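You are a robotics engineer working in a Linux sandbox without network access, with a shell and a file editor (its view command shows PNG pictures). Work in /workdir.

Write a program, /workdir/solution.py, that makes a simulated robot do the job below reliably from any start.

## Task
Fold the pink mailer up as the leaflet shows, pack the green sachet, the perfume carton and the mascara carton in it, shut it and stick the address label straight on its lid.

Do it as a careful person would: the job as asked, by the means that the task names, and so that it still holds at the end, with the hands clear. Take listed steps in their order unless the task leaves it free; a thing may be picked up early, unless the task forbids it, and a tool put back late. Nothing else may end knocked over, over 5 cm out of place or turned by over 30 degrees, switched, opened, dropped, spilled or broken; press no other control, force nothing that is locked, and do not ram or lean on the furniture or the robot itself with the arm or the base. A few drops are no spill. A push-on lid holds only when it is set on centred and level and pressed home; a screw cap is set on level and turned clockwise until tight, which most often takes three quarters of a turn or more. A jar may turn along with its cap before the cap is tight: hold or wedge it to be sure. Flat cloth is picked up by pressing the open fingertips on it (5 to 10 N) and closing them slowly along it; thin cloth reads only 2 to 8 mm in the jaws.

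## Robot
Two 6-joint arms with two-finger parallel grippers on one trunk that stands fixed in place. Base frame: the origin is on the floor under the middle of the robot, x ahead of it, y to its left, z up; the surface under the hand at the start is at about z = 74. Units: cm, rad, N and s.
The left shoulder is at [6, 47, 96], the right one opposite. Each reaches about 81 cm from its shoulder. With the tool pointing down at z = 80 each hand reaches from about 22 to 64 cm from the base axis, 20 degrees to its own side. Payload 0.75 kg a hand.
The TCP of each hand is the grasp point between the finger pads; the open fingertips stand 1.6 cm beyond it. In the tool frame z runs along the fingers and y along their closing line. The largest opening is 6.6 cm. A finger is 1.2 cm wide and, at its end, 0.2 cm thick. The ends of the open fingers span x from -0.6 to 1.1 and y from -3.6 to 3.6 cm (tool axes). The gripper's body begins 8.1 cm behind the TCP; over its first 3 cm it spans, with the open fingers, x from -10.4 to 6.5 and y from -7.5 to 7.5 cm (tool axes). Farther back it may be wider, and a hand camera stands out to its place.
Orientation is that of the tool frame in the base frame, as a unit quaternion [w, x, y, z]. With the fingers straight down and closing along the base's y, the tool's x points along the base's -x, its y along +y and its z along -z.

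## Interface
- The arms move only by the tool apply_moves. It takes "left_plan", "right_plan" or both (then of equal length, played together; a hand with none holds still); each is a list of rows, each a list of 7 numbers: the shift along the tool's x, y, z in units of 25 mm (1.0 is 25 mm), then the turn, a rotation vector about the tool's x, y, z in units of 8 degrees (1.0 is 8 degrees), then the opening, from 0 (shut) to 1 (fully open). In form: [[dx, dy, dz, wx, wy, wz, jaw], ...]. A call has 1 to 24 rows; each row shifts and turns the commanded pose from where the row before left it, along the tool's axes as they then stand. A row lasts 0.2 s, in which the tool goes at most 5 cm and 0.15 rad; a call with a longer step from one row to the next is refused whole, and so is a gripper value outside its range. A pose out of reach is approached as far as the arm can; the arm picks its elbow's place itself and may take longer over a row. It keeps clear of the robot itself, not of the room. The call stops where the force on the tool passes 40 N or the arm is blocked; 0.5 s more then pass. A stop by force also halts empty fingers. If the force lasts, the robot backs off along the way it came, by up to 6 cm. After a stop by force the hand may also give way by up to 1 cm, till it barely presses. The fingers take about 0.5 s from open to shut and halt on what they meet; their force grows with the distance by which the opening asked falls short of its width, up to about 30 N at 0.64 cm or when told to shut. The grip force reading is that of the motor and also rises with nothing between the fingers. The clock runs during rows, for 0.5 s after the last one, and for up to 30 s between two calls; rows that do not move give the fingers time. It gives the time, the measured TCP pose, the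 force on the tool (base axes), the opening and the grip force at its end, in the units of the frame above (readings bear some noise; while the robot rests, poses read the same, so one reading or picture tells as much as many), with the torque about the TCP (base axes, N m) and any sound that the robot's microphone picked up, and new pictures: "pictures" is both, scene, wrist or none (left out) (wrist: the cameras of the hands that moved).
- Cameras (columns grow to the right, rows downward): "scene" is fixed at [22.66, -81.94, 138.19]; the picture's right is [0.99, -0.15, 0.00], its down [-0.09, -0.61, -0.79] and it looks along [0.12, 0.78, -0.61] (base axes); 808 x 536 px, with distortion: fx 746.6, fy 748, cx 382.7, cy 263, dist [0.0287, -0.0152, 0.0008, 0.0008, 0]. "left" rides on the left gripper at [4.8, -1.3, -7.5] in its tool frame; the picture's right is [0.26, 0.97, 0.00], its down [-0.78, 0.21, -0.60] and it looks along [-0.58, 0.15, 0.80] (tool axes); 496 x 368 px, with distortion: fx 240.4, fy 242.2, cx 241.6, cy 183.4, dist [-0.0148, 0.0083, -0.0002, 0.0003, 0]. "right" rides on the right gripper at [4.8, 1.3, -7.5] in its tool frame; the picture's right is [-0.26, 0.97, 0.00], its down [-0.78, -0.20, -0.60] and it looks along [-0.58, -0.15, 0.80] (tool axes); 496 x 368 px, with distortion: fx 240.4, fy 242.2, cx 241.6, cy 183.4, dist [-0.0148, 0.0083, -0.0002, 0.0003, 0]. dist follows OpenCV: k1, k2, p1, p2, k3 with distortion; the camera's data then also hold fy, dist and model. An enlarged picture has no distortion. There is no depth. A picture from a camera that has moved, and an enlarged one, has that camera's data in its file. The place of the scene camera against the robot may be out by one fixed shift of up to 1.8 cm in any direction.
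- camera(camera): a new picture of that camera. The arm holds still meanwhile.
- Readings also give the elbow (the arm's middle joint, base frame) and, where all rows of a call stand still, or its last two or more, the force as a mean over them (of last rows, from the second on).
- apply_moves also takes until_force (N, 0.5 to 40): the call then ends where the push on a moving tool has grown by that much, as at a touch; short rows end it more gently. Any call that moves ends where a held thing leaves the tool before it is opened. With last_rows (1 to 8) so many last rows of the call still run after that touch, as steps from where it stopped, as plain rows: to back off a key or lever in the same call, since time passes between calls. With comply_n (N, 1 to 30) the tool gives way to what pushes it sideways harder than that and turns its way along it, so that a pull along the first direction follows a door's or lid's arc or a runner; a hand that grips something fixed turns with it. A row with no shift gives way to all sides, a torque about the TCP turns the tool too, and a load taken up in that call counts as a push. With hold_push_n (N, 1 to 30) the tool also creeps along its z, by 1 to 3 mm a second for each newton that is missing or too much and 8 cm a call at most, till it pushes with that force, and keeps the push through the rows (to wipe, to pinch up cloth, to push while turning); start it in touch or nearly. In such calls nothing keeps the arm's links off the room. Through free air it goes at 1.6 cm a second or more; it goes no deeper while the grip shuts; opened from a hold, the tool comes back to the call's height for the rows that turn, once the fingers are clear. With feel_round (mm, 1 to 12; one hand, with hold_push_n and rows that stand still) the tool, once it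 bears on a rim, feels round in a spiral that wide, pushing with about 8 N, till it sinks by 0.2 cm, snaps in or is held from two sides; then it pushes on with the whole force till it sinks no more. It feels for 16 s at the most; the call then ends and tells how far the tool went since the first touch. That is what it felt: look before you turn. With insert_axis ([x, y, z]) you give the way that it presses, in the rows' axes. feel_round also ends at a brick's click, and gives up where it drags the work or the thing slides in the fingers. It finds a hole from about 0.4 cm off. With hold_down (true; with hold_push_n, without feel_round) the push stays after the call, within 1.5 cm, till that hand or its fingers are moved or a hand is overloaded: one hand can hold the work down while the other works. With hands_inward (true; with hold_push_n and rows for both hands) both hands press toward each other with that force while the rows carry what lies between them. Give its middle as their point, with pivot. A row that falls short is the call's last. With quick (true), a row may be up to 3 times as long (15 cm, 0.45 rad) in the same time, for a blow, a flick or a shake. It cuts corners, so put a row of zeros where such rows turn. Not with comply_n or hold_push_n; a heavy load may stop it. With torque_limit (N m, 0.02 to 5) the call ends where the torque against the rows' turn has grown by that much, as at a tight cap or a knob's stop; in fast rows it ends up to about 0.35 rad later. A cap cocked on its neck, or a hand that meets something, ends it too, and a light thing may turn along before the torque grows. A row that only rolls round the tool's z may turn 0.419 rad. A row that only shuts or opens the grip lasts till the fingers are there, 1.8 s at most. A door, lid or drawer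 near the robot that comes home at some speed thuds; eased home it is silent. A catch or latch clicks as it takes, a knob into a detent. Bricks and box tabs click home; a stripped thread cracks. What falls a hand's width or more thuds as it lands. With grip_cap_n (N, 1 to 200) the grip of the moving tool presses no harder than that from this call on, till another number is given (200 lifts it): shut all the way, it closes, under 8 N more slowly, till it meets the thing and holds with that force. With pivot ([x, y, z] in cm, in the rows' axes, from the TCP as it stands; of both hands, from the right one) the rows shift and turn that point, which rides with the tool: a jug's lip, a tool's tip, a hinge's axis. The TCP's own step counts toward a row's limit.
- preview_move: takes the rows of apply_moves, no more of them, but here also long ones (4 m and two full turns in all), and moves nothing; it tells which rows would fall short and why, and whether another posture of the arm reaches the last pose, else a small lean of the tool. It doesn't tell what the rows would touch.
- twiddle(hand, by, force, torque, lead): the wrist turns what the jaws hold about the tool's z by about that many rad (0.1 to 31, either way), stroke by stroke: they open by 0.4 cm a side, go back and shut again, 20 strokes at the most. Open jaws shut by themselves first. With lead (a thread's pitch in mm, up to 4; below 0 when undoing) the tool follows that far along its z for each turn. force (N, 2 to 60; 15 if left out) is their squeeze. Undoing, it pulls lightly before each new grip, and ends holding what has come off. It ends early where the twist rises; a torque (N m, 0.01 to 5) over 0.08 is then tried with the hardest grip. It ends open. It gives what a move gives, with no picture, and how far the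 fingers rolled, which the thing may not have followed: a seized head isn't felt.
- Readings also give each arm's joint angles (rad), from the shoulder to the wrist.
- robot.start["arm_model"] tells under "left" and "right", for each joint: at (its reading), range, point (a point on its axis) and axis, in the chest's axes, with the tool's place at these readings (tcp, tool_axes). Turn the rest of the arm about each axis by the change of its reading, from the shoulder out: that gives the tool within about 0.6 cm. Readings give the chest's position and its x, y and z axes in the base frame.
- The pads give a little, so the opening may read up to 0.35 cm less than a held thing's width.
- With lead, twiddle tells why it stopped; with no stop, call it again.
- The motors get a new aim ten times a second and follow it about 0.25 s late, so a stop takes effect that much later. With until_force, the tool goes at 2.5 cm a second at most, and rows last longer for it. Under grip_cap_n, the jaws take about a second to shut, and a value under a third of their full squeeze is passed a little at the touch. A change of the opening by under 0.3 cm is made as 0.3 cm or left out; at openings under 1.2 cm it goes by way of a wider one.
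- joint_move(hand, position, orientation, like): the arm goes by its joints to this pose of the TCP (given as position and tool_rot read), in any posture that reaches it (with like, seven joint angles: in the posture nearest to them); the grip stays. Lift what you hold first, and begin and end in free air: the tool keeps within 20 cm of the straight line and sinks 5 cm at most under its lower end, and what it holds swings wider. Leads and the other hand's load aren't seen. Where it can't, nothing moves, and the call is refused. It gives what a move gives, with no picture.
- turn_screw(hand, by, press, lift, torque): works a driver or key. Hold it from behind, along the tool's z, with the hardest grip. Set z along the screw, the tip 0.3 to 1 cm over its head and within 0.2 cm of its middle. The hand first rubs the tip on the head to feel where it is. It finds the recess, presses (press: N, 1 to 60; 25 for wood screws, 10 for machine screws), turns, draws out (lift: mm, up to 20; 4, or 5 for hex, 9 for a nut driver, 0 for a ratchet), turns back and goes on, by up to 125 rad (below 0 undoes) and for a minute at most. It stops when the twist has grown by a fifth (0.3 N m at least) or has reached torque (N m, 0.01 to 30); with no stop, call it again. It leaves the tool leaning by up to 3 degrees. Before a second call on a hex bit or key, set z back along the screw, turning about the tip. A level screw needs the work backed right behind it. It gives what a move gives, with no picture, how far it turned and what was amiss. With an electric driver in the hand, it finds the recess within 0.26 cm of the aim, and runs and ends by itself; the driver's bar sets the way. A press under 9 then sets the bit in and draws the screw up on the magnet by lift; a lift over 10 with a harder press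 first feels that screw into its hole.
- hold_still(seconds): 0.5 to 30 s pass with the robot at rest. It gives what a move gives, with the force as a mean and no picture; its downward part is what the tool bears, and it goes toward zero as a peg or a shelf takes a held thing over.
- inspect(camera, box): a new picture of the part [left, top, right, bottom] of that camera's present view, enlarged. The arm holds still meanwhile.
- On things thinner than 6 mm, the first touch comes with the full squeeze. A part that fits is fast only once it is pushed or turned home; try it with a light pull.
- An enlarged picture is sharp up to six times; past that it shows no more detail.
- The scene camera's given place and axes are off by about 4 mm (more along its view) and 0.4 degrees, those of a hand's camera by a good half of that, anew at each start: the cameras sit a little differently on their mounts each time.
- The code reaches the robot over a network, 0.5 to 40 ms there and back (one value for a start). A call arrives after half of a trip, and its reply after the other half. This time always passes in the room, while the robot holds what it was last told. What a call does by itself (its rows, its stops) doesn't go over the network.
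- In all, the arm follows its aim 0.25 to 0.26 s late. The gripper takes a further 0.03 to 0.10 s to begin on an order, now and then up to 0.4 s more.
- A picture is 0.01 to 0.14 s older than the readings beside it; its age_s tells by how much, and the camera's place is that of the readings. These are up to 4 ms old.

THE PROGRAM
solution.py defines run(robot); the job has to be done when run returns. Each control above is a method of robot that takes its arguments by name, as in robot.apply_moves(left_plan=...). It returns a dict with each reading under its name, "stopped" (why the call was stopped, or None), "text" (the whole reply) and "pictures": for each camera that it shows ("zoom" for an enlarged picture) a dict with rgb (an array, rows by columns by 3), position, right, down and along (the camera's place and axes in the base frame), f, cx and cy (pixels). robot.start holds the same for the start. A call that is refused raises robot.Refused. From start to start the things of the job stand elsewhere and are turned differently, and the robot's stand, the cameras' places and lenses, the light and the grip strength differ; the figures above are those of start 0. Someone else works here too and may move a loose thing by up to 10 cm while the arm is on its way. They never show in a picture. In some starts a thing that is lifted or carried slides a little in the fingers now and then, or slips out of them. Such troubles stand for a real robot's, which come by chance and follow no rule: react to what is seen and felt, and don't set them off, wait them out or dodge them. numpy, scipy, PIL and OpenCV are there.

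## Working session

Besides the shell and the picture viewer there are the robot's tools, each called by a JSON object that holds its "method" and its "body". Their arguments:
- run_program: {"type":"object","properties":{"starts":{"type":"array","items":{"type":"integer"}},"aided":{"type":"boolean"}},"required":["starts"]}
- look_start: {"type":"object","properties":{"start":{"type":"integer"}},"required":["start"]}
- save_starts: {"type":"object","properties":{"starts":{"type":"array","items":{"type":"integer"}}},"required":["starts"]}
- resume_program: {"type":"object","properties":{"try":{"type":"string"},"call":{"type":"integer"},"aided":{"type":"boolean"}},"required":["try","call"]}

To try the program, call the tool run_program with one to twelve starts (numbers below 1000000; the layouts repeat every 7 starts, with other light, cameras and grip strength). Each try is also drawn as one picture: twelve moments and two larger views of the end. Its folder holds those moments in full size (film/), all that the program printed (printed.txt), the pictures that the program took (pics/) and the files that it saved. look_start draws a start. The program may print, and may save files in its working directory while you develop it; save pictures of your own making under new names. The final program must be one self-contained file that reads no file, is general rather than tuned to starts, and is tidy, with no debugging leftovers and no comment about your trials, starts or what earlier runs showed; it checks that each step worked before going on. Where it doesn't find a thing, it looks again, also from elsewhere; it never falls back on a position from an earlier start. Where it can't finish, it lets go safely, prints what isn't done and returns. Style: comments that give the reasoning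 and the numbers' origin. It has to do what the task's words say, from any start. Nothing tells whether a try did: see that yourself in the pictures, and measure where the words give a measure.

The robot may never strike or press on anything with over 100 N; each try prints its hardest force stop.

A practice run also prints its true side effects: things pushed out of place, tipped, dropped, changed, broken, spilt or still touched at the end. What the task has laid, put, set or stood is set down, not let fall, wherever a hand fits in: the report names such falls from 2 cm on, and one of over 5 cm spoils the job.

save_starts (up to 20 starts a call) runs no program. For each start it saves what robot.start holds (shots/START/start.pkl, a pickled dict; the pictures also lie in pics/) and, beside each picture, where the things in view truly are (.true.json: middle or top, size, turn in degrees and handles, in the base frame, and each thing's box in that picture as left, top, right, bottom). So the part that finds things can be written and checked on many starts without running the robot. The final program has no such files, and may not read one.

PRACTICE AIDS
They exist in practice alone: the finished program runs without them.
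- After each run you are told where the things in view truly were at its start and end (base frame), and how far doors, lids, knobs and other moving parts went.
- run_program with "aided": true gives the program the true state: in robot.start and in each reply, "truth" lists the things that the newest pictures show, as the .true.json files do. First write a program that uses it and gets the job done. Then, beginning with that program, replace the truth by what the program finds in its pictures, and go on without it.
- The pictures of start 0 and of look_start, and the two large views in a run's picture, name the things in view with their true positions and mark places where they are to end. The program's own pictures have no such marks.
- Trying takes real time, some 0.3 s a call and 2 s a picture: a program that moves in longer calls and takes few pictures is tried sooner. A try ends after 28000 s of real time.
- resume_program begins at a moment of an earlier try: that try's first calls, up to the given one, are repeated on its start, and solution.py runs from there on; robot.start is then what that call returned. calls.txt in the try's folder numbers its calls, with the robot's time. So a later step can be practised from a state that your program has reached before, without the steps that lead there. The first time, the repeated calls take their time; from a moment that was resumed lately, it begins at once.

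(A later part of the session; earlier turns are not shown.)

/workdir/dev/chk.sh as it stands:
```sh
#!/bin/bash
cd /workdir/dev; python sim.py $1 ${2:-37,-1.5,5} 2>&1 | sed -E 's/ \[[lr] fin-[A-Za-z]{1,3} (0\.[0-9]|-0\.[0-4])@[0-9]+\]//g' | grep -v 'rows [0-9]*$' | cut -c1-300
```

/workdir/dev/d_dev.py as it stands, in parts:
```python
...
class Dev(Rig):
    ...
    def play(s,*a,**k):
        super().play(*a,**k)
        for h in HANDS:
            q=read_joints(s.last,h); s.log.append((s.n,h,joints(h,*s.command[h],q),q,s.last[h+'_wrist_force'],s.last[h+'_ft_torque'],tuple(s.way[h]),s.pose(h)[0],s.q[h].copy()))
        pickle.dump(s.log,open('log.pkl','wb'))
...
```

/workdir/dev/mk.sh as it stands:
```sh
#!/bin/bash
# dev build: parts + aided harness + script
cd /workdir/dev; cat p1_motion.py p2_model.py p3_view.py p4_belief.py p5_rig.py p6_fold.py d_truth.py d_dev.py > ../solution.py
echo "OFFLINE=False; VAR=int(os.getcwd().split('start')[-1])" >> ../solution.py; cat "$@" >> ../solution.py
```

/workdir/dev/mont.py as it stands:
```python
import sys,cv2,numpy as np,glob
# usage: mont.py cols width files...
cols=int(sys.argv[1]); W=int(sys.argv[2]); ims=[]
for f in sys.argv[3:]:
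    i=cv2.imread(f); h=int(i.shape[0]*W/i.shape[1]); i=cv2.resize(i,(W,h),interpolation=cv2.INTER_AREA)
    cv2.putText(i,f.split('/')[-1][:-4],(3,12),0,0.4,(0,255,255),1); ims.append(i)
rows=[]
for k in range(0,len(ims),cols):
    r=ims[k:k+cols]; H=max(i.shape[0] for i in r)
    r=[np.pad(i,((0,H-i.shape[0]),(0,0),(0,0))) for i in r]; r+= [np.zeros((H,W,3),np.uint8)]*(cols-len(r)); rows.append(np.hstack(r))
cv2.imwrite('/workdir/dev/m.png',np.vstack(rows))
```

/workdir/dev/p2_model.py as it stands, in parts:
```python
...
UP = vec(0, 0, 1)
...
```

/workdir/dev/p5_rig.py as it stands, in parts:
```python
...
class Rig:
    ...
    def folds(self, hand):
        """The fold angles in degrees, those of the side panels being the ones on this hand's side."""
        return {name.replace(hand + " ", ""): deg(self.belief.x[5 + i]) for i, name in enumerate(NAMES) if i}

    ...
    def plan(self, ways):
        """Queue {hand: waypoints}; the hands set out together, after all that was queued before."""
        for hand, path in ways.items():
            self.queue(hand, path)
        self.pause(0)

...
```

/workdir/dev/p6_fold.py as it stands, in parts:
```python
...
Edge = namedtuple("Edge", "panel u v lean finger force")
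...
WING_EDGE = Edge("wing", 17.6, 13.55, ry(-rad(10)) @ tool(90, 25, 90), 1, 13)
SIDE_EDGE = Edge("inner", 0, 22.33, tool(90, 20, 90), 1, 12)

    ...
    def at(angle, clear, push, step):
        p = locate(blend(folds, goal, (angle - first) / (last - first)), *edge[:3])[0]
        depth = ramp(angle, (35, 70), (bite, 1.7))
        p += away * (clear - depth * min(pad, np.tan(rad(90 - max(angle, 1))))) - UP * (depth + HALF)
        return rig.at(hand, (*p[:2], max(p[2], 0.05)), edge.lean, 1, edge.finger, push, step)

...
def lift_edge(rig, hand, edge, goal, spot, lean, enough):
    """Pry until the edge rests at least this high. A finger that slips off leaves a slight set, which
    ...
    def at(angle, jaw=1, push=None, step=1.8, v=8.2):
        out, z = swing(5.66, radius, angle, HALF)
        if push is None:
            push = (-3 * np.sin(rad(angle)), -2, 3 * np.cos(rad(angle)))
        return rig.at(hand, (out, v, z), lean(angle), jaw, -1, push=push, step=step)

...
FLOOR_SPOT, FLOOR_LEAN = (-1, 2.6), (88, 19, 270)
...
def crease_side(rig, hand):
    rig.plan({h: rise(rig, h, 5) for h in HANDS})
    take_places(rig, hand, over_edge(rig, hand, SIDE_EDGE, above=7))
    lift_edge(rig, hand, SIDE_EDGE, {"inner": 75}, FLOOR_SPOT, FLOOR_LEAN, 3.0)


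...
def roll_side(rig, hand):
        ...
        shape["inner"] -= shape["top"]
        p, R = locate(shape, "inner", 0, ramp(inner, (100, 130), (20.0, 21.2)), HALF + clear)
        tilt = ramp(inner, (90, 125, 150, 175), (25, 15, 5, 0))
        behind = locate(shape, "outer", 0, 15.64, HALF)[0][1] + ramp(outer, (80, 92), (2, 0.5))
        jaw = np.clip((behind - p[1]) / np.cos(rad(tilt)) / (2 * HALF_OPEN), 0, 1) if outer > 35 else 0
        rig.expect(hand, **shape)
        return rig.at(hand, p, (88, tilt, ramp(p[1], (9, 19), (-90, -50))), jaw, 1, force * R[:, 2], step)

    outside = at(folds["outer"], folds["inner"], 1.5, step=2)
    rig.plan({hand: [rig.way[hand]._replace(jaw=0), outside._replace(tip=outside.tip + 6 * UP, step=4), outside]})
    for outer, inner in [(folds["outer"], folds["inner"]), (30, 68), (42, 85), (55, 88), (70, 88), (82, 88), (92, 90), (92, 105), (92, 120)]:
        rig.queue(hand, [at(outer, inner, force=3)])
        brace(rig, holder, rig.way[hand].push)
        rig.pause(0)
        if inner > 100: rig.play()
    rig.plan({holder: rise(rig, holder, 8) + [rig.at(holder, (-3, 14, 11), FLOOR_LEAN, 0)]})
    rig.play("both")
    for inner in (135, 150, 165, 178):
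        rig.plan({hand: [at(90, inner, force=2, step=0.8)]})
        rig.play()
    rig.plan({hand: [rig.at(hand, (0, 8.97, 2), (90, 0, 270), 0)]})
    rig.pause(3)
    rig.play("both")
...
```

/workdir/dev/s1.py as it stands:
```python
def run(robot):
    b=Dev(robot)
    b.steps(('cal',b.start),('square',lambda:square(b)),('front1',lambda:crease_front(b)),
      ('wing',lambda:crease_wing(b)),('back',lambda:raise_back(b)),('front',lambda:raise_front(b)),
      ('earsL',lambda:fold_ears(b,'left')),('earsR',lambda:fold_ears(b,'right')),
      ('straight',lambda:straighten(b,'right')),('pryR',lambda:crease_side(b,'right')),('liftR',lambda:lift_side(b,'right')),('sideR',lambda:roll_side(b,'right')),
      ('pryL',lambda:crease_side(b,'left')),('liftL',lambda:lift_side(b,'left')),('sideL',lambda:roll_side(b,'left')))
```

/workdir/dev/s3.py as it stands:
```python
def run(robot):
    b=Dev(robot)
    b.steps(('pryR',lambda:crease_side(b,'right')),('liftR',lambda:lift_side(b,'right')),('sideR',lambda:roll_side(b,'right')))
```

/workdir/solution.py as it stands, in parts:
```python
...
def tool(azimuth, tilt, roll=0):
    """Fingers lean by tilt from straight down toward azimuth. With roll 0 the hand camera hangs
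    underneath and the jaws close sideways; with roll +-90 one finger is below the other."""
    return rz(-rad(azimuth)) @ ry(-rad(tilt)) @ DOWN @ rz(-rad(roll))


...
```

```bash
cd /workdir; cat runs/038_start1/printed.txt; cat runs/037_start1/printed.txt | tail -40; ls runs/038_start1 runs/038_start1/film runs/038_start1/pics; ls start0/pics
```

```text
resume 0.09 straight
86 206.1 l -1.2 2.6 5.4 F 1 0 -3 w0.0; r -6.0 14.0 12.1 F -4 3 -0 w4.2; F=86 B=82 Lfe=90 Lbe=91 Lw=3 Rfe=91 Rbe=92 Rw=2 | 38.7 0.3 0.4
87 210.0 l -1.2 2.5 3.1 F 2 -1 2 w0.0; r -0.1 20.3 5.3 F 0 -1 3 w6.6; F=86 B=82 Lfe=90 Lbe=91 Lw?3 Rfe=91 Rbe?92 Rw?2 | 38.7 0.3 0.3
88 211.6 l -1.4 2.8 0.3 F -1 3 15 w0.0;  | 38.7 0.3 0.3
  touch left 0.30 -> 0.30
89 213.7 l -1.4 2.7 0.3 F 1 9 19 w0.0; r -0.0 19.4 1.5 F -1 16 -5 w6.6; Ro=2 | 38.7 0.3 0.2
90 215.8 l -1.3 2.7 0.3 F 1 9 20 w0.0; r 0.1 18.5 4.3 F -4 15 1 w6.6; Ro=-0 Rt=13 Ri=17 | 38.8 0.3 0.5
  !! ['stopped in row 8 (right hand): the force on the tool passed its limit at 40 N (the readings are from after the stop); the commanded pose is now the measured one']
91 218.1 l -1.2 3.0 0.3 F -1 1 1 w0.0; r 1.4 16.0 5.8 F 6 -3 -4 w6.6; Ro=7 Rt=5 Ri=40 | 39.2 0.8 3.2
BLOCKED stopped in row 8 (right hand): the force on the tool passed its limit at 40 N (the readings are from after the stop); the commanded pose is now the measured one
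92 218.8 F=86 B=81 Lfe=90 Lbe=91 Lw?3 Ro=8 Rt=5 Ri=40 Rfe=91 Rbe=92 Rw?2 | 39.2 0.8 3.2
resume 0.12 earsR
79 182.7 l -1.2 2.5 0.9 F 1 0 2 w0.0; r -8.8 9.1 10.1 F -2 3 1 w0.0; F=77 B=66 Lfe=90 Lbe=91 Lw?3 Rfe=91 Rbe=92 | 38.8 0.2 0.1
80 183.8 l -1.3 2.7 0.3 F 2 0 14 w0.0;  | 38.8 0.2 0.1
  touch left 0.26 -> 0.27
81 185.7 l -1.4 2.8 0.2 F -0 0 19 w0.0; r -6.4 7.0 4.7 F -7 6 2 w0.0; F=92 B=66 Lfe=90 Lbe=91 Lw?3 Rfe=91 Rbe=92 | 38.8 0.2 0.2
83 194.1 r 6.0 12.3 12.4 F 9 -5 -1 w0.0; F=86 B=92 Lid=4 Lfe=90 Lbe=91 Lw?3 Rfe=91 Rbe=92 Rw=4 | 38.8 0.3 0.2
85 200.2 r 11.0 17.2 10.9 F 8 -4 -1 w0.0; F=86 B=82 Lfe=90 Lbe=91 Lw?3 Rfe=91 Rbe=92 Rw=2 | 38.8 0.3 0.2
== mark straight call 85 t 200.2
86 206.1 l -1.3 2.6 5.4 F -0 0 -3 w0.0; r -5.9 14.1 12.2 F -3 3 1 w4.2;  | 38.7 0.4 0.1
87 210.0 l -1.3 2.6 3.1 F 0 0 2 w0.0; r -0.0 20.4 5.2 F 1 0 2 w6.6; F=86 B=82 Lfe=90 Lbe=91 Lw?3 Rfe=91 Rbe?92 Rw?2 | 38.7 0.4 0.3
88 211.6 l -1.3 2.7 0.3 F -1 3 15 w0.0;  | 38.7 0.4 0.3
  touch left 0.30 -> 0.30
89 213.7 l -1.4 2.8 0.2 F 1 4 19 w0.0; r 0.0 19.3 1.6 F 2 5 -4 w6.6; Ro=2 | 38.7 0.4 0.3
90 215.8 l -1.3 2.8 0.3 F -1 7 19 w0.0; r 0.1 18.7 4.2 F -1 7 -3 w6.6; Rt=12 Ri=12 | 38.8 0.4 0.5
91 218.1 l -1.3 2.8 0.3 F -0 6 19 w0.0; r 0.2 17.5 7.1 F 1 4 -3 w6.6; Ro=13 Rt=15 Ri=14 | 38.8 0.4 0.6
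92 220.2 l -1.3 2.8 0.3 F -1 4 17 w0.0; r -0.5 12.7 10.9 F -6 4 -0 w6.6; Ro=1 Rt=-0 | 38.8 0.4 0.6
93 222.0 l -1.3 2.8 0.3 F -1 3 21 w0.0; r -0.5 7.7 12.2 F -6 6 0 w6.6;  | 38.8 0.4 0.7
94 225.1 l -1.4 2.8 2.0 F 3 -4 -4 w0.0; r 0.1 17.5 12.4 F -1 0 -4 w6.6; F=86 B=82 Lfe=90 Lbe=91 Lw?3 Ro?38 Rfe=91 Rbe=92 Rw=2 | 38.6 0.3 0.8
95 226.0 l -1.3 2.9 2.9 F 4 -4 -4 w0.0; r -0.0 17.5 13.2 F -0 -0 -3 w6.6; F=86 B=82 Lfe=90 Lbe=91 Lw=3 Ro?38 Rfe=91 Rbe=92 Rw=2 | 38.6 0.5 0.6
== mark pryR call 95 t 226.0
96 231.8 l -1.3 2.6 1.0 F 1 -2 2 w0.0; r 0.1 21.2 5.2 F 1 -1 3 w0.0; Ro=1 | 38.6 0.5 0.6
97 232.9 l -1.4 2.8 0.3 F -5 6 16 w0.0;  | 38.6 0.5 0.6
  touch left 0.30 -> 0.30
98 235.0 l -1.4 2.8 0.3 F -1 3 22 w0.0; r -0.2 14.4 9.6 F -2 1 -2 w0.0; Ri?2 | 38.6 0.5 0.6
99 236.2 l -1.4 2.8 0.3 F -3 3 21 w0.0; r -0.2 11.8 10.3 F -4 5 2 w0.0;  | 38.6 0.5 0.6
100 237.3 l -1.4 2.8 0.3 F -2 4 21 w0.0; r -0.2 9.3 10.5 F -5 4 1 w0.0; Rt?3 | 38.6 0.5 0.6
101 238.2 l -1.4 2.8 0.3 F -1 6 20 w0.0; r -0.9 7.1 10.1 F -4 5 0 w0.0; Rt?13 Ri?7 | 38.6 0.5 0.6
102 239.1 l -1.4 2.8 0.2 F -3 6 22 w0.0; r -0.9 7.7 8.5 F 1 -0 2 w3.4; Rt?32 | 38.6 0.5 0.6
103 240.0 l -1.4 2.8 0.2 F -4 6 21 w0.0; r -0.7 7.8 7.0 F -4 4 1 w4.4; Rt=-0 Ri?8 | 38.6 0.5 0.6
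104 241.0 l -1.4 2.8 0.2 F -4 4 20 w0.0; r -0.7 7.8 5.5 F -5 5 1 w5.0;  | 38.6 0.5 0.6
105 241.9 l -1.4 2.8 0.2 F -2 -1 21 w0.0; r -0.1 8.4 4.1 F -5 5 1 w5.0; Ri?10 | 38.6 0.5 0.6
106 242.6 l -1.4 2.8 0.2 F -2 -1 21 w0.0; r -0.0 9.0 3.1 F -5 5 2 w4.4; Ri?21 | 38.6 0.5 0.6
107 244.9 l -3.3 13.9 11.2 F 4 -6 -2 w0.0; F=86 B=82 Lfe=90 Lbe?91 Lw=3 Rfe=91 Rbe=92 | 38.6 0.6 0.6
108 246.2 r 0.3 8.8 3.3 F -6 5 1 w3.8;  | 38.6 0.6 0.6
109 247.0 r 0.3 9.3 3.0 F -6 6 1 w3.1;  | 38.6 0.6 0.6
110 248.2 r 0.4 9.7 2.9 F -5 6 2 w2.3;  | 38.6 0.6 0.6
111 249.4 r 0.5 10.0 3.0 F -5 5 2 w1.6; Rfe=88 Rbe=85 | 38.6 0.6 0.6
112 251.0 r 0.5 8.6 2.9 F -4 5 9 w0.2; F=86 B=81 Lfe=90 Lbe?91 Lw=3 Rfe=98 Rbe=96 | 38.6 0.5 0.8
113 253.3 r 0.1 9.0 9.8 F -0 -0 -4 w4.0; F?86 B?81 Lfe=90 Lbe=91 Lw=3 Rfe=91 Rbe=92 | 38.6 0.5 0.6
== mark sideR call 113 t 253.3
runs/038_start1:
calls.txt
film
film.png
log.pkl
pic087.pkl
pic092.pkl
pics
printed.txt
solution.py

runs/038_start1/film:
00_176s.png
01_186s.png
02_186s.png
03_198s.png
04_198s.png
05_200s.png
06_200s.png
07_210s.png
08_210s.png
09_219s.png
10_219s.png
11_219s.png

runs/038_start1/pics:
114_left.json
114_left.png
114_right.json
114_right.png
114_scene.json
114_scene.png
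116_left.json
116_left.png
116_right.json
116_right.png
116_scene.json
116_scene.png
121_left.json
121_left.png
121_right.json
121_right.png
121_scene.json
121_scene.png
000_left.json
000_left.png
000_right.json
000_right.png
000_scene.json
000_scene.png
```

View /workdir/runs/038_start1/film/11_219s.png

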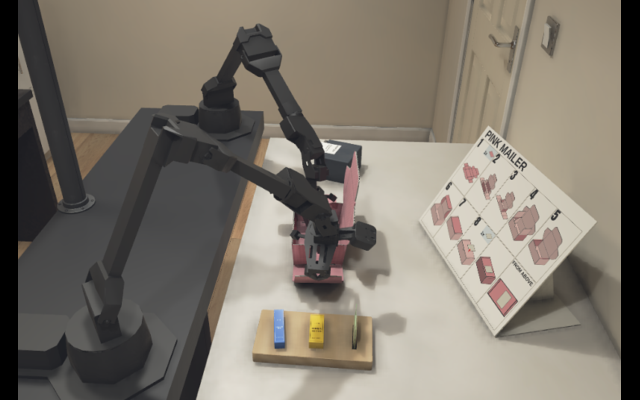

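```bash
cd /workdir; python dev/mont.py 2 700 runs/038_start1/pics/121_left.png runs/038_start1/pics/121_right.png runs/038_start1/pics/121_scene.png start0/pics/000_scene.png; cat runs/035_start1/printed.txt | tail -22;  cat runs/036_start1/printed.txt | tail -22
```

```text
resume 0.09 liftR
92 206.3 F=77 B=66 Lfe=90 Lbe=91 Lw?3 Ro?22 Ri=44 Rfe=91 Rbe=92 | 38.8 0.4 0.5
93 212.1 l -1.3 2.7 0.3 F 0 2 20 w0.0; r 0.1 18.1 6.0 F -3 3 2 w0.0; Ro=13 Rt=3 Ri=62 | 38.8 0.3 0.5
94 214.0 l -1.3 2.7 0.2 F -2 4 18 w0.0; r -0.1 12.4 7.8 F -4 5 1 w0.0; Ro=47 Rt=7 Ri=75 | 38.8 0.3 0.5
95 215.2 l -1.3 2.7 0.2 F -2 2 19 w0.0; r -0.1 10.6 8.1 F -3 5 2 w0.0; Ro=58 Ri=79 | 38.8 0.3 0.6
96 216.7 l -1.3 2.7 0.2 F -1 1 20 w0.0; r -0.1 9.1 7.7 F -5 6 4 w1.5; Ro=70 Rt=8 Ri=84 | 38.8 0.3 0.6
97 217.4 l -1.3 2.7 0.3 F 1 -0 20 w0.0; r -0.1 7.9 7.6 F -7 6 10 w3.3; Ro=71 Rt=12 Ri=98 Rbe=110 | 38.8 0.3 0.6
98 218.3 l -1.4 2.7 0.2 F 2 -3 18 w0.0; r -0.0 6.4 7.9 F -7 5 19 w4.7; B=71 Ro=79 Rbe=129 | 38.8 0.3 0.6
99 219.0 l -1.4 2.7 0.2 F -2 -0 17 w0.0; r -0.0 6.1 7.8 F -8 4 22 w4.7; B=72 Ro=81 Rbe=134 | 38.8 0.3 0.6
100 220.3 l -1.3 2.7 0.3 F -1 0 17 w0.0; r -0.0 6.1 7.4 F -8 3 23 w3.9; B=74 Ro=84 Rbe=142 | 38.8 0.3 0.6
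101 222.6 l -3.3 13.8 11.1 F 5 -5 -2 w0.0; F=77 B=75 Lfe=90 Lbe?91 Lw?3 Ro=85 Rt=12 Ri=98 Rfe=91 Rbe=144 | 38.8 0.3 0.7
102 223.8 r 0.0 6.2 7.0 F -7 1 22 w3.1; B=77 Ro=86 Rbe=149 | 38.8 0.3 0.7
103 225.1 r 0.0 6.2 6.9 F -7 -0 23 w2.6; B=78 Ro=88 Rbe=152 | 38.8 0.3 0.6
104 226.3 r 0.1 6.4 6.7 F -8 0 24 w1.8; B=80 Ro=89 Rbe=157 | 38.8 0.3 0.7
105 227.5 r 0.0 6.6 6.6 F -9 1 25 w1.1; B=82 Ro=91 Rfe=94 Rbe=162 | 38.8 0.3 0.5
106 229.1 r 0.4 8.1 2.6 F 1 -3 4 w0.0; F=77 B=74 Lfe=89 Lbe?91 Lw?3 Ro=89 Rt=36 Ri=112 Rfe=89 Rbe=165 | 39.0 -1.7 2.7
107 231.4 r -0.0 8.9 9.8 F -1 -1 -4 w4.0; F=77 B=70 Lfe=89 Lbe=91 Lw?3 Ro=51 Rt?36 Ri=59 Rfe=86 Rbe=97 | 38.9 -7.4 4.1
== mark sideR call 107 t 231.4
resume 0.09 liftR
92 206.3 F=77 B=66 Lfe=90 Lbe=91 Lw?3 Ro?22 Ri=44 Rfe=91 Rbe=92 | 38.8 0.4 0.5
93 212.1 l -1.3 2.7 0.3 F 0 2 20 w0.0; r 0.1 18.1 6.0 F -3 3 2 w0.0; Ro=13 Rt=3 Ri=62 | 38.8 0.3 0.5
94 213.8 l -1.3 2.7 0.2 F -2 4 18 w0.0; r -0.5 14.1 7.1 F -3 4 2 w4.1; Ro=43 Rt=7 Ri=80 | 38.8 0.4 0.5
95 214.7 l -1.3 2.7 0.2 F 1 2 19 w0.0; r -0.3 12.9 7.0 F -3 5 2 w5.1; Ro=52 Rt=8 Ri=84 | 38.8 0.3 0.5
96 215.8 l -1.3 2.7 0.3 F 1 -0 20 w0.0; r -0.0 11.2 6.9 F -3 3 2 w5.8; Ro=64 Ri=86 | 38.8 0.3 0.6
97 216.7 l -1.3 2.7 0.3 F 1 -1 19 w0.0; r 0.0 9.7 6.3 F -4 4 2 w6.1; Ro=74 Ri=88 | 38.8 0.3 0.6
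98 217.6 l -1.3 2.7 0.3 F 1 -2 21 w0.0; r -0.0 7.9 5.8 F -5 5 2 w4.9; Ro=83 Rt=10 Ri=92 | 38.8 0.3 0.6
99 218.8 l -1.3 2.7 0.3 F -3 1 18 w0.0; r 0.0 7.9 5.2 F -4 5 4 w4.6; Ro=86 Ri=101 | 38.8 0.3 0.6
100 220.1 l -1.3 2.7 0.3 F -1 2 18 w0.0; r 0.1 7.6 5.2 F -3 2 8 w4.3; Ro=89 Rt=6 Ri=105 Rbe=98 | 38.8 0.3 0.6
101 222.4 l -3.1 13.9 11.4 F 6 -5 -1 w0.0; F=77 B=66 Lfe=90 Lbe=91 Lw?3 Ro=89 Rt=6 Ri=106 Rfe=91 Rbe=97 | 38.8 0.3 0.7
102 223.6 r 0.1 7.6 5.2 F -4 1 9 w4.2; Rt=3 Ri=110 | 38.8 0.3 0.7
103 224.9 r 0.2 7.5 5.3 F -5 -0 11 w4.0; Ro=91 Rt=-2 Ri=115 Rfe=94 Rbe=98 | 38.8 0.3 0.6
104 226.1 r 0.2 7.7 5.2 F -4 -1 16 w3.8; Ro=90 Ri=120 Rfe=91 Rbe=92 | 38.8 0.3 0.7
105 226.8 r 0.2 7.8 5.1 F -5 1 15 w3.5; Ri=124 Rbe=89 | 38.8 0.3 0.7
106 228.3 r 0.5 7.7 4.6 F -8 6 25 w3.1; F=77 B=66 Lfe=90 Lbe=91 Lw?3 Ro=90 Rt=10 Ri=121 Rfe=91 Rbe=91 | 39.0 0.6 1.0
107 230.7 r -0.1 8.9 9.6 F -0 -0 -3 w4.0; F?77 B?66 Lfe=90 Lbe=91 Lw?3 Ro=61 Rt=4 Ri=80 Rfe=90 Rbe=88 | 38.4 1.9 -0.5
== mark sideR call 107 t 230.7
```

View /workdir/dev/m.png

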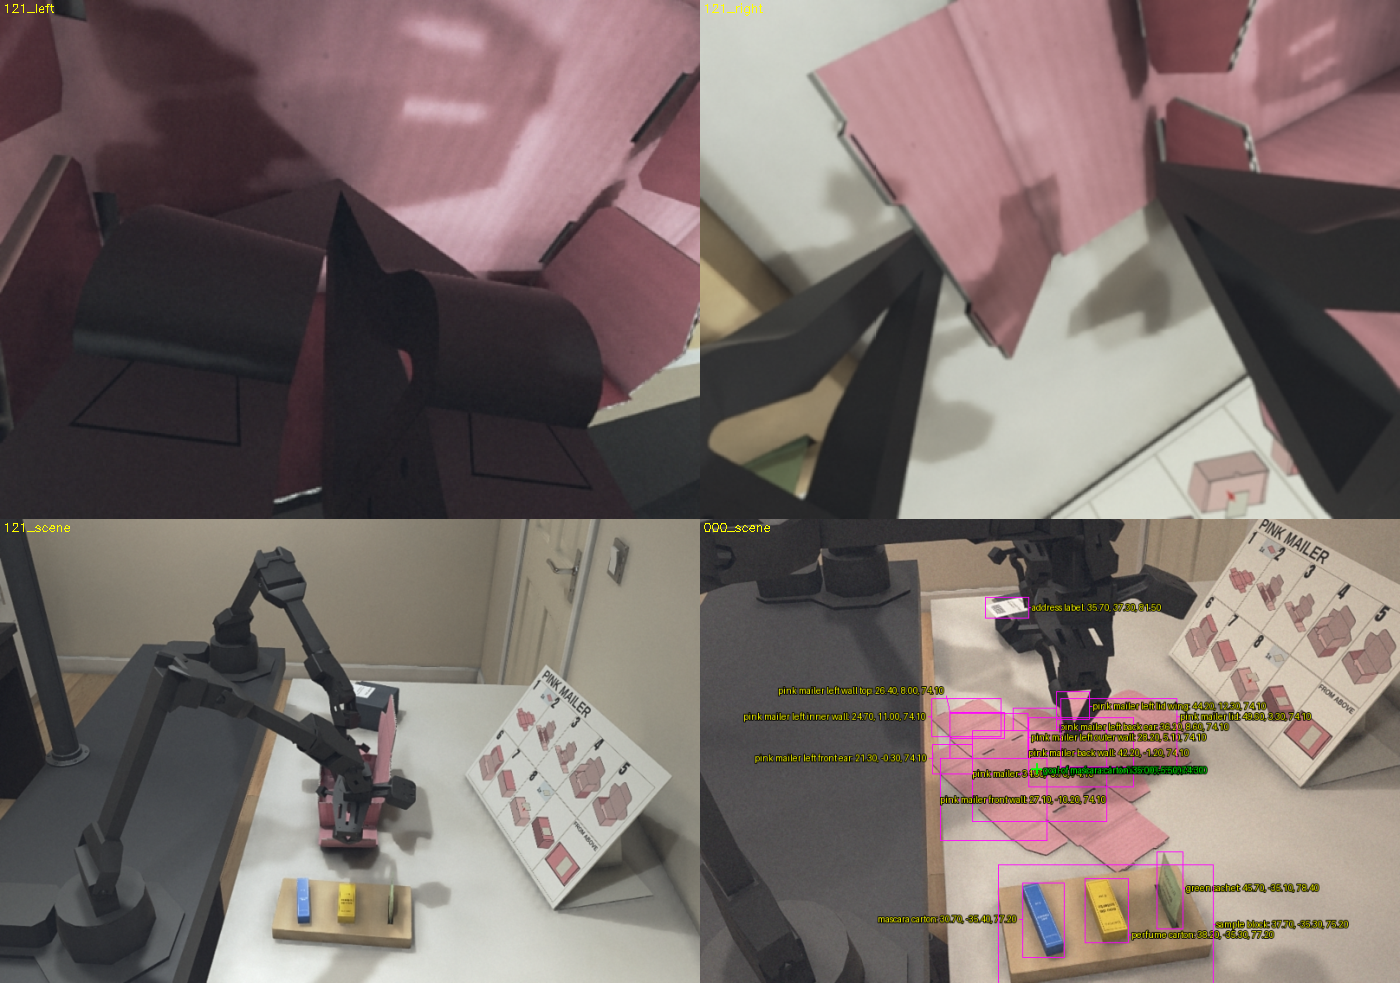

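```bash
cd /workdir/dev; python - <<'E'
s=open('p6_fold.py').read()
s=s.replace('SIDE_EDGE = Edge("inner", 0, 22.33, tool(90, 20, 90), 1, 12)','SIDE_EDGE = Edge("inner", 0, 22.33, tool(90, 20, 90), 1, 13)')
s=s.replace('lift_edge(rig, hand, SIDE_EDGE, {"inner": 75}, FLOOR_SPOT, FLOOR_LEAN, 3.0)','lift_edge(rig, hand, SIDE_EDGE, {"outer": 10, "top": 45, "inner": 45}, FLOOR_SPOT, FLOOR_LEAN, 3.5)')
open('p6_fold.py','w').write(s)
E
cat ../runs/033_start1/printed.txt | head -20; diff <(sed -n '/^def pry/,/^def sprung/p' ../runs/033_start1/solution.py) <(sed -n '/^def pry/,/^def sprung/p' p6_fold.py); ./chk.sh s1.py | sed -n '/== straight/,/== sideR/p'
```

```text
resume 0.11 pryR
88 198.3 l -1.4 2.7 0.3 F -1 3 18 w0.0; r 0.0 20.6 8.3 F 4 -4 -1 w6.6; F=77 B=66 Lfe=90 Lbe=91 Lw=3 Ri=43 Rfe=91 Rbe=92 | 38.8 0.4 0.5
  touch left 0.27 -> 0.28
89 201.2 l -1.3 2.7 0.3 F -1 2 21 w0.0; r 0.1 17.7 4.0 F -3 2 0 w0.2; F=77 B=66 Lfe=90 Lbe=91 Lw=3 Ro=3 Rt=4 Ri=62 Rfe=91 Rbe=92 | 38.8 0.4 0.5
90 203.3 r 0.2 13.6 9.4 F -4 5 -4 w0.2; F=77 B=66 Lfe=90 Lbe=91 Lw=3 Ro=53 Ri=36 Rfe=91 Rbe=92 | 38.8 0.4 0.5
91 205.6 r 0.2 16.3 13.2 F 0 1 -4 w5.3; F=77 B=66 Lfe=90 Lbe=91 Lw=3 Ro=53 Ri=44 Rfe=91 Rbe=92 | 38.8 -0.3 0.5
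== mark liftR call 91 t 205.6
92 206.3 F=77 B=66 Lfe=90 Lbe=91 Lw=3 Ro=53 Ri=44 Rfe=91 Rbe=92 | 38.8 -0.3 0.5
93 211.9 r 0.1 15.0 11.9 F 0 -1 3 w0.0; F=77 B=66 Lfe=90 Lbe=91 Lw=3 Ro=22 Ri=44 Rfe=91 Rbe=92 | 38.8 0.4 0.5
94 213.4 l -1.3 3.4 0.3 F -1 3 19 w0.0; r -0.3 10.9 10.1 F -4 4 2 w0.0; F=77 B=66 Lfe=90 Lbe=91 Lw=3 Ro=22 Ri=44 Rfe=91 Rbe=92 | 38.8 0.3 0.5
95 214.3 l -1.3 3.5 0.2 F -2 4 20 w0.0; r -0.3 9.0 10.0 F -4 5 0 w0.0; F=77 B=66 Lfe=90 Lbe=91 Lw=3 Ro=22 Ri=44 Rfe=91 Rbe=92 | 38.8 0.3 0.5
96 215.2 l -1.3 3.5 0.2 F -0 1 19 w0.0; r -0.4 7.3 9.6 F -5 5 1 w0.0; F=77 B=66 Lfe=90 Lbe=91 Lw=3 Ro=22 Ri=44 Rfe=91 Rbe=92 | 38.8 0.3 0.5
97 216.2 l -1.3 3.5 0.2 F 1 1 20 w0.0; r -0.1 5.6 8.6 F -6 6 1 w0.0; F=77 B=66 Lfe=90 Lbe=91 Lw=3 Ro=22 Ri=44 Rfe=91 Rbe=92 | 38.8 0.3 0.5
98 217.3 l -1.3 3.4 0.3 F 1 -1 19 w0.0; r -0.4 7.7 6.4 F 3 -3 0 w5.0; F=77 B=66 Lfe=90 Lbe=91 Lw=3 Ro=22 Ri=44 Rfe=91 Rbe=92 | 38.8 0.3 0.5
99 218.0 l -1.3 3.4 0.3 F 2 -2 17 w0.0; r -0.3 7.7 5.5 F 0 -2 2 w5.2; F=77 B=66 Lfe=90 Lbe=91 Lw=3 Ro=22 Ri=44 Rfe=91 Rbe=92 | 38.8 0.3 0.5
100 219.2 l -1.4 3.4 0.3 F -1 1 18 w0.0; r -0.0 8.0 4.8 F -4 4 1 w4.8; F=77 B=66 Lfe=90 Lbe=91 Lw=3 Ro=22 Ri=44 Rfe=91 Rbe=92 | 38.8 0.3 0.5
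101 220.4 l -1.4 3.4 0.3 F -2 1 19 w0.0; r 0.2 8.3 4.1 F -5 6 2 w4.3; F=77 B=66 Lfe=90 Lbe=91 Lw=3 Ro=22 Ri=44 Rfe=91 Rbe=92 | 38.8 0.3 0.5
102 222.8 l -3.2 14.1 11.3 F 5 -5 -1 w0.0; F=77 B=66 Lfe=90 Lbe=91 Lw=3 Ro=21 Ri=44 Rfe=91 Rbe=92 | 38.7 0.5 0.6
103 224.0 r 0.3 8.5 3.9 F -5 5 2 w3.5; F=77 B=66 Lfe=90 Lbe=91 Lw=3 Ro=21 Ri=44 Rfe=91 Rbe=92 | 38.7 0.5 0.6
104 225.3 r 0.4 8.9 3.4 F -6 5 3 w2.9; F=77 B=66 Lfe=90 Lbe=91 Lw=3 Ro=21 Ri=44 Rfe=91 Rbe=92 | 38.7 0.5 0.6
6c6
<     bite, force = np.clip(start[2] - HALF, 0, 1.7), ramp(first, (2, 5), (13, 11))
---
>     bite, force = np.clip(start[2] - HALF, 0, 1.7), edge.force * ramp(first, (2, 5), (1, 0.85))
== straight t 137
== pryR t 157
== liftR t 165
roll_side:364 rows 1 [r cube-Lid 0.7@0] [r cube-Rw 0.8@0]
roll_side:364 rows 1 [r cube-Lid 0.7@0] [r cube-Rw 0.7@0]
roll_side:367 rows 4 [r cube-Lid 0.7@0] [r cube-Rw 0.7@0]
roll_side:371 rows 7 [r cube-Lid 0.7@0] [r cube-Rw 0.7@0]
== sideR t 183
```

```bash
cd /workdir/dev; ./mk.sh s3.py
```

```text
(no output)
```

{"method": "resume_program", "body": {"try": "037_start1", "call": 85, "aided": true}}

```text
start 1: the program ran to its end; ended at 255 s after 24 calls; force stops 0; side effects: none; picture: runs/039_start1/film.png
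truly, at the start (base frame, cm): pink mailer middle [35.0, -4.4, 74.1], turned -60.0 degrees; green sachet middle [48.2, -32.6, 78.4], turned -91.0 degrees; pink mailer inside top [35.4, -4.2, 74.3], turned -60.0 degrees; perfume carton middle [40.7, -32.4, 77.2], turned -89.0 degrees; mascara carton middle [33.2, -32.3, 77.2], turned -83.0 degrees; address label middle [39.2, 38.8, 81.5], turned -110.0 degrees; sample block middle [40.2, -32.4, 75.2], turned -91.0 degrees; pink mailer left outer wall middle [28.8, 6.4, 74.1], turned to -0.0 degrees (shut 90.0, open 0.0); pink mailer right inner wall middle [44.7, -21.3, 74.1], turned to 0.0 degrees (shut 90.0, open 0.0); pink mailer left back ear middle [36.9, 9.9, 74.1], turned to 0.0 degrees (shut 90.0, open 0.0); pink mailer right wall top middle [43.0, -18.3, 74.1], turned to 0.0 degrees (shut 90.0, open 0.0); pink mailer back wall middle [42.7, 0.0, 74.1], turned to -0.0 degrees (shut 90.0, open 0.0); pink mailer right front ear middle [33.2, -18.7, 74.1], turned to -0.0 degrees (shut 90.0, open 0.0); pink mailer left wall top middle [27.1, 9.5, 74.1], turned to 0.0 degrees (shut 90.0, open 0.0); pink mailer right outer wall middle [41.3, -15.3, 74.1], turned to -0.0 degrees (shut 90.0, open 0.0); pink mailer left front ear middle [21.8, 1.3, 74.1], turned to -0.0 degrees (shut 90.0, open 0.0)
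truly, at the end (base frame, cm): pink mailer middle [38.5, -0.4, 74.1], turned -87.0 degrees; green sachet middle [48.2, -32.6, 78.4], turned -91.0 degrees; pink mailer inside top [38.9, -0.4, 74.3], turned -87.0 degrees; perfume carton middle [40.7, -32.4, 77.2], turned -89.0 degrees; mascara carton middle [33.2, -32.3, 77.2], turned -83.0 degrees; address label middle [39.2, 38.8, 81.5], turned -110.0 degrees; pink mailer right front ear middle [35.5, -10.0, 77.4], turned to 80.4 degrees (shut 90.0, open 0.0); pink mailer right back ear middle [42.9, -9.2, 77.7], turned to 88.7 degrees (shut 90.0, open 0.0); pink mailer right lid wing middle [47.4, -10.5, 85.7], turned to 1.4 degrees (shut 90.0, open 0.0); pink mailer right inner wall middle [39.2, -15.8, 78.5], turned to 92.1 degrees (shut 90.0, open 0.0); pink mailer right outer wall middle [39.1, -12.8, 74.8], turned to 11.4 degrees (shut 90.0, open 0.0); pink mailer left front ear middle [34.6, 8.4, 77.4], turned to 89.4 degrees (shut 90.0, open 0.0); pink mailer lid middle [46.9, 0.0, 85.6], turned to 0.7 degrees (shut 90.0, open 0.0); pink mailer left lid wing middle [46.3, 10.5, 85.7], turned to 2.8 degrees (shut 90.0, open 0.0); pink mailer right wall top middle [39.3, -16.2, 75.5], turned to 0.8 degrees (shut 90.0, open 0.0); pink mailer front wall middle [32.6, -0.7, 77.3], turned to 85.0 degrees (shut 90.0, open 0.0)
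truly, parts that move: pink mailer left outer wall turns from 90 (shut) to 0 (open) degrees: -0 at the start, -0 to 0.2 on the way, 0.2 at the end; pink mailer right inner wall turns from 90 (shut) to 0 (open) degrees: 0 at the start, -0.1 to 154.9 on the way, 92.1 at the end; pink mailer left back ear turns from 90 (shut) to 0 (open) degrees: 0 at the start, 0 to 91.3 on the way, 91.2 at the end; pink mailer right wall top turns from 90 (shut) to 0 (open) degrees: 0 at the start, -0.4 to 13.2 on the way, 0.8 at the end; pink mailer back wall turns from 90 (shut) to 0 (open) degrees: -0 at the start, -0 to 82.1 on the way, 76.4 at the end; pink mailer right front ear turns from 90 (shut) to 0 (open) degrees: -0 at the start, -0 to 90.7 on the way, 80.4 at the end; pink mailer left wall top turns from 90 (shut) to 0 (open) degrees: 0 at the start, 0 to 0.5 on the way, 0.5 at the end; pink mailer right outer wall turns from 90 (shut) to 0 (open) degrees: -0 at the start, -0.1 to 51.5 on the way, 11.4 at the end
resume 0.09 straight
86 206.1 l -1.2 2.6 5.4 F 1 -0 -3 w0.0; r -6.0 14.0 12.1 F -4 3 -1 w4.2; F=86 B=82 Lfe=90 Lbe=91 Lw=3 Rfe=91 Rbe=92 Rw=2 | 38.7 0.3 0.4
87 210.0 l -1.2 2.5 3.1 F 2 -1 2 w0.0; r -0.1 20.3 5.3 F 1 -0 3 w6.6; F=86 B=82 Lfe=90 Lbe=91 Lw?3 Rfe=91 Rbe?92 Rw?2 | 38.7 0.3 0.3
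88 211.6 l -1.4 2.7 0.3 F 1 1 15 w0.0;  | 38.7 0.3 0.3
  touch left 0.27 -> 0.28
89 213.7 l -1.4 2.8 0.3 F -3 13 19 w0.0; r -0.1 19.3 1.6 F 1 15 -4 w6.6; Ro=2 | 38.8 0.4 0.4
90 215.8 l -1.3 2.8 0.3 F -3 14 20 w0.0; r 0.2 18.5 4.2 F -4 15 1 w6.6; Ro=-0 Rt=13 Ri=16 | 38.8 0.5 0.9
91 218.0 l -1.3 2.8 0.3 F 1 5 21 w0.0; r 0.1 13.7 7.4 F -3 7 9 w6.5; Rt=4 Ri=83 | 38.8 0.4 0.9
92 219.7 l -1.4 2.8 0.3 F -2 8 18 w0.0; r -0.6 11.2 7.2 F -5 5 1 w6.6; Ri=47 | 38.8 0.4 0.9
93 222.4 l -1.6 2.9 1.9 F 0 0 -4 w0.0; r 0.1 19.0 8.2 F -0 -0 -4 w6.6; F=86 B=82 Lfe=90 Lbe=91 Lw?3 Ri=41 Rfe=91 Rbe?92 Rw=2 | 38.7 0.6 0.9
94 223.3 l -1.4 2.7 3.0 F 6 -6 -4 w0.0; r 0.0 18.7 9.3 F -1 0 -3 w6.6; F=86 B=82 Lfe=90 Lbe=91 Lw?3 Ri=41 Rfe=91 Rbe?92 Rw=2 | 38.7 0.6 0.9
== mark pryR call 94 t 223.3
95 225.1 l -1.6 2.8 0.3 F -3 3 16 w0.0; r -0.0 20.4 8.1 F 6 -4 -0 w6.6;  | 38.7 0.6 0.9
  touch left 0.30 -> 0.30
96 228.0 l -1.6 2.8 0.3 F -3 3 19 w0.0; r 0.3 17.7 4.1 F -5 5 2 w0.2; Ro=3 Rt=5 Ri=62 | 38.7 0.5 0.9
97 230.3 r 0.3 13.7 9.4 F -4 5 -1 w0.2; Ro=52 Rt=2 Ri=38 | 38.7 0.5 0.7
98 232.7 r -0.0 16.2 13.1 F -0 -0 -3 w5.3; Ro?23 Ri=45 | 38.7 0.5 0.9
== mark liftR call 98 t 232.7
99 233.4 F=86 B=82 Lfe=90 Lbe=91 Lw?3 Ro?23 Ri=45 Rfe=91 Rbe=92 Rw=2 | 38.7 0.5 0.9
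100 239.0 l -1.5 2.8 0.3 F -2 4 21 w0.0; r 0.0 17.9 6.0 F -4 3 2 w0.0; Ro=1 Rt=5 Ri=74 | 38.8 0.5 0.8
101 242.5 l -1.5 2.8 0.3 F -2 2 22 w0.0; r -0.3 8.0 4.8 F -5 5 3 w4.9; Ro=14 Rt=8 Ri=138 | 38.8 0.5 0.9
102 243.2 l -1.5 2.8 0.3 F -1 -0 22 w0.0; r -0.1 8.1 3.8 F -5 5 2 w4.9; Ro=8 Ri=146 | 38.8 0.5 0.9
103 245.5 l -3.2 14.0 11.2 F 5 -4 -2 w0.0; F=86 B=82 Lfe=90 Lbe?91 Lw=3 Ro=8 Rt=8 Ri=146 Rfe=91 Rbe=92 | 38.8 0.6 0.9
104 247.0 r 0.1 8.4 3.2 F -3 5 2 w4.6; Ro=5 Rt=6 Ri=152 | 38.8 0.4 1.9
105 248.2 r 0.4 8.9 2.7 F -6 5 2 w3.7; B=80 Ro=6 Ri=154 | 38.8 0.5 2.6
106 249.4 r 0.5 9.3 2.1 F -4 6 3 w2.8; Ro=3 Rt=8 | 38.8 0.8 2.4
107 250.7 r 0.4 9.7 1.9 F -4 5 3 w1.8; Ro=1 Rfe=86 | 38.9 1.1 2.4
108 252.2 r 0.5 9.3 2.0 F -5 6 2 w0.1; F=85 B=76 Lfe=89 Lbe?91 Lw=3 Ro=9 Rt=12 Ri=155 Rfe=80 Rbe=89 | 38.7 1.2 2.7
109 254.5 r 0.1 9.2 9.8 F -1 0 -4 w4.0; F=85 B?76 Lfe=89 Lbe?91 Lw=3 Ro=11 Ri=92 Rfe=80 Rbe=89 | 38.5 -0.4 2.9
== mark sideR call 109 t 254.5
```

```bash
cd /workdir/dev; python - <<'E'
s=open('p6_fold.py').read()
s=s.replace('''    outside = at(folds["outer"], folds["inner"], 1.5, step=2)
    rig.plan({hand: [rig.way[hand]._replace(jaw=0), outside._replace(tip=outside.tip + 6 * UP, step=4), outside]})
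''','''    outside = at(folds["outer"], folds["inner"], 2.5, step=2)
    rig.plan({hand: [rig.way[hand]._replace(jaw=0), outside._replace(tip=outside.tip - 6 * outside.R[:, 2], step=4), outside]})
    rig.play("both")
''')
s=s.replace("if inner > 100: rig.play()","if outer > 40: rig.play()")
open('p6_fold.py','w').write(s)
E
./chk.sh s1.py | sed -n '/== straight/,/== sideR/p'; ./mk.sh s3.py
```

```text
== straight t 137
== pryR t 157
== liftR t 165
roll_side:365 rows 1 [r cube-Lid 0.7@0] [r cube-Rw 0.8@0]
roll_side:365 rows 1 [r cube-Lid 0.7@0] [r cube-Rw 0.7@0]
roll_side:368 rows 4 [r cube-Lid 0.7@0] [r cube-Rw 0.7@0]
roll_side:372 rows 7 [r cube-Lid 0.7@0] [r cube-Rw 0.7@0]
== sideR t 185
```

{"method": "resume_program", "body": {"try": "039_start1", "call": 98, "aided": true}}

```text
start 1: the program ran to its end; ended at 258 s after 16 calls; force stops 0; side effects: swap box right side is still touched; swap box right inner is still touched; swap box front is still touched; picture: runs/040_start1/film.png
truly, at the start (base frame, cm): pink mailer middle [35.0, -4.4, 74.1], turned -60.0 degrees; green sachet middle [48.2, -32.6, 78.4], turned -91.0 degrees; pink mailer inside top [35.4, -4.2, 74.3], turned -60.0 degrees; perfume carton middle [40.7, -32.4, 77.2], turned -89.0 degrees; mascara carton middle [33.2, -32.3, 77.2], turned -83.0 degrees; address label middle [39.2, 38.8, 81.5], turned -110.0 degrees; sample block middle [40.2, -32.4, 75.2], turned -91.0 degrees; pink mailer left outer wall middle [28.8, 6.4, 74.1], turned to -0.0 degrees (shut 90.0, open 0.0); pink mailer right inner wall middle [44.7, -21.3, 74.1], turned to 0.0 degrees (shut 90.0, open 0.0); pink mailer left back ear middle [36.9, 9.9, 74.1], turned to 0.0 degrees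 (shut 90.0, open 0.0); pink mailer right wall top middle [43.0, -18.3, 74.1], turned to 0.0 degrees (shut 90.0, open 0.0); pink mailer back wall middle [42.7, 0.0, 74.1], turned to -0.0 degrees (shut 90.0, open 0.0); pink mailer right front ear middle [33.2, -18.7, 74.1], turned to -0.0 degrees (shut 90.0, open 0.0); pink mailer left wall top middle [27.1, 9.5, 74.1], turned to 0.0 degrees (shut 90.0, open 0.0); pink mailer right outer wall middle [41.3, -15.3, 74.1], turned to -0.0 degrees (shut 90.0, open 0.0); pink mailer left front ear middle [21.8, 1.3, 74.1], turned to -0.0 degrees (shut 90.0, open 0.0)
truly, at the end (base frame, cm): pink mailer middle [37.0, -1.6, 79.2], turned -87.0 degrees; green sachet middle [48.2, -32.6, 78.4], turned -91.0 degrees; pink mailer inside top [37.4, -1.5, 79.2], turned -87.0 degrees; perfume carton middle [40.7, -32.4, 77.2], turned -89.0 degrees; mascara carton middle [33.2, -32.3, 77.2], turned -83.0 degrees; address label middle [39.2, 38.8, 81.5], turned -110.0 degrees; pink mailer right inner wall middle [39.3, -7.8, 84.7], turned to 103.8 degrees (shut 90.0, open 0.0); pink mailer right wall top middle [40.2, -9.9, 86.7], turned to 33.0 degrees (shut 90.0, open 0.0); pink mailer right outer wall middle [38.8, -10.4, 83.6], turned to 86.1 degrees (shut 90.0, open 0.0); pink mailer right front ear middle [35.7, -9.8, 84.9], turned to 89.5 degrees (shut 90.0, open 0.0); pink mailer right back ear middle [42.0, -10.0, 82.2], turned to 88.8 degrees (shut 90.0, open 0.0); pink mailer left front ear middle [34.8, 7.9, 81.9], turned to 89.3 degrees (shut 90.0, open 0.0); pink mailer front wall middle [32.9, -0.9, 84.4], turned to 86.4 degrees (shut 90.0, open 0.0); pink mailer left wall top middle [36.3, 14.2, 76.8], turned to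 1.0 degrees (shut 90.0, open 0.0); pink mailer left outer wall middle [36.4, 10.8, 77.3], turned to 2.7 degrees (shut 90.0, open 0.0); pink mailer left inner wall middle [36.3, 17.6, 76.5], turned to 0.7 degrees (shut 90.0, open 0.0)
truly, parts that move: pink mailer left outer wall turns from 90 (shut) to 0 (open) degrees: -0 at the start, -0 to 2.7 on the way, 2.7 at the end; pink mailer right inner wall turns from 90 (shut) to 0 (open) degrees: 0 at the start, -0.1 to 135.9 on the way, 103.8 at the end; pink mailer left back ear turns from 90 (shut) to 0 (open) degrees: 0 at the start, 0 to 91.3 on the way, 91.2 at the end; pink mailer right wall top turns from 90 (shut) to 0 (open) degrees: 0 at the start, -0.4 to 57.5 on the way, 33 at the end; pink mailer back wall turns from 90 (shut) to 0 (open) degrees: -0 at the start, -0 to 83.6 on the way, 83.6 at the end; pink mailer right front ear turns from 90 (shut) to 0 (open) degrees: -0 at the start, -0 to 90.7 on the way, 89.5 at the end; pink mailer left wall top turns from 90 (shut) to 0 (open) degrees: 0 at the start, 0 to 1 on the way, 1 at the end; pink mailer right outer wall turns from 90 (shut) to 0 (open) degrees: -0 at the start, -0.1 to 90.5 on the way, 86.1 at the end
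resume 0.11 liftR
99 233.4 F=86 B=82 Lfe=90 Lbe=91 Lw?3 Ro?23 Ri=45 Rfe=91 Rbe=92 Rw=2 | 38.7 0.5 0.9
100 239.1 r 0.2 19.7 5.4 F -4 3 3 w0.0; F=86 B=82 Lfe=90 Lbe=91 Lw?3 Ro=22 Ri=45 Rfe=91 Rbe=92 Rw?2 | 38.8 0.5 0.9
101 241.3 l -1.5 2.8 0.3 F -3 6 19 w0.0; r -0.2 14.2 7.1 F -0 3 2 w4.1; Ro=43 Rt=7 Ri=79 | 38.8 0.5 0.8
102 242.2 l -1.5 2.8 0.3 F -4 5 21 w0.0; r -0.2 12.9 7.0 F -3 5 2 w5.2; Ro=50 Rt=8 Ri=86 | 38.8 0.5 0.6
103 243.5 l -1.5 2.8 0.3 F -2 2 22 w0.0; r 0.0 11.2 6.7 F -4 5 3 w5.9; Ro=63 Ri=88 | 38.8 0.5 0.6
104 244.4 l -1.5 2.8 0.3 F -2 4 22 w0.0; r 0.1 9.6 6.3 F -4 5 3 w5.9; Ro=74 Ri=91 | 38.8 0.5 0.7
105 245.4 l -1.5 2.8 0.3 F -1 2 21 w0.0; r -0.0 8.1 5.7 F -5 6 3 w4.9; Ro=82 Ri=95 | 38.8 0.5 0.7
106 246.1 l -1.5 2.8 0.3 F -1 1 22 w0.0; r 0.1 8.0 5.0 F -4 5 3 w4.9; Ro=84 Rt=10 Ri=104 | 38.8 0.5 0.9
107 246.8 l -1.5 2.8 0.3 F 0 0 22 w0.0; r 0.1 7.7 4.3 F -5 5 5 w4.9; Ro=88 Ri=110 Rbe=100 | 38.8 0.5 0.9
108 249.1 l -3.2 14.0 11.2 F 6 -5 -1 w0.0; F=86 B=83 Lfe=90 Lbe?91 Lw=3 Ro=88 Rt=10 Ri=111 Rfe=91 Rbe=100 | 38.8 0.5 0.9
109 250.6 r 0.2 8.4 3.2 F -5 6 4 w4.6; Ri=127 Rbe=89 | 38.8 0.3 1.3
110 251.8 r 0.3 8.7 2.8 F -5 5 2 w3.7; Ro=90 Rt=9 Ri=136 | 38.8 -0.3 1.2
111 252.5 r 0.4 9.0 2.6 F -5 5 7 w2.9; Rt=16 | 39.0 -0.3 0.9
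112 253.2 r 0.4 9.3 2.3 F -4 4 7 w2.0; Rt=33 Ri=130 | 39.1 -0.2 -0.1
113 255.2 r 0.4 9.2 2.1 F -5 5 2 w0.8; F=86 B=84 Lfe=90 Lbe?91 Lw=3 Ro=90 Rt=58 Ri=122 Rfe=90 Rbe=90 | 39.0 0.4 0.9
114 257.6 r 0.0 9.2 9.8 F 0 -1 -4 w4.0; F=86 B?84 Lo=3 Lfe=89 Lbe?91 Lw?3 Ro=86 Rt=33 Ri=104 Rfe=90 Rbe=89 | 37.0 -1.6 3.0 z79.2 t26
== mark sideR call 114 t 257.6
```

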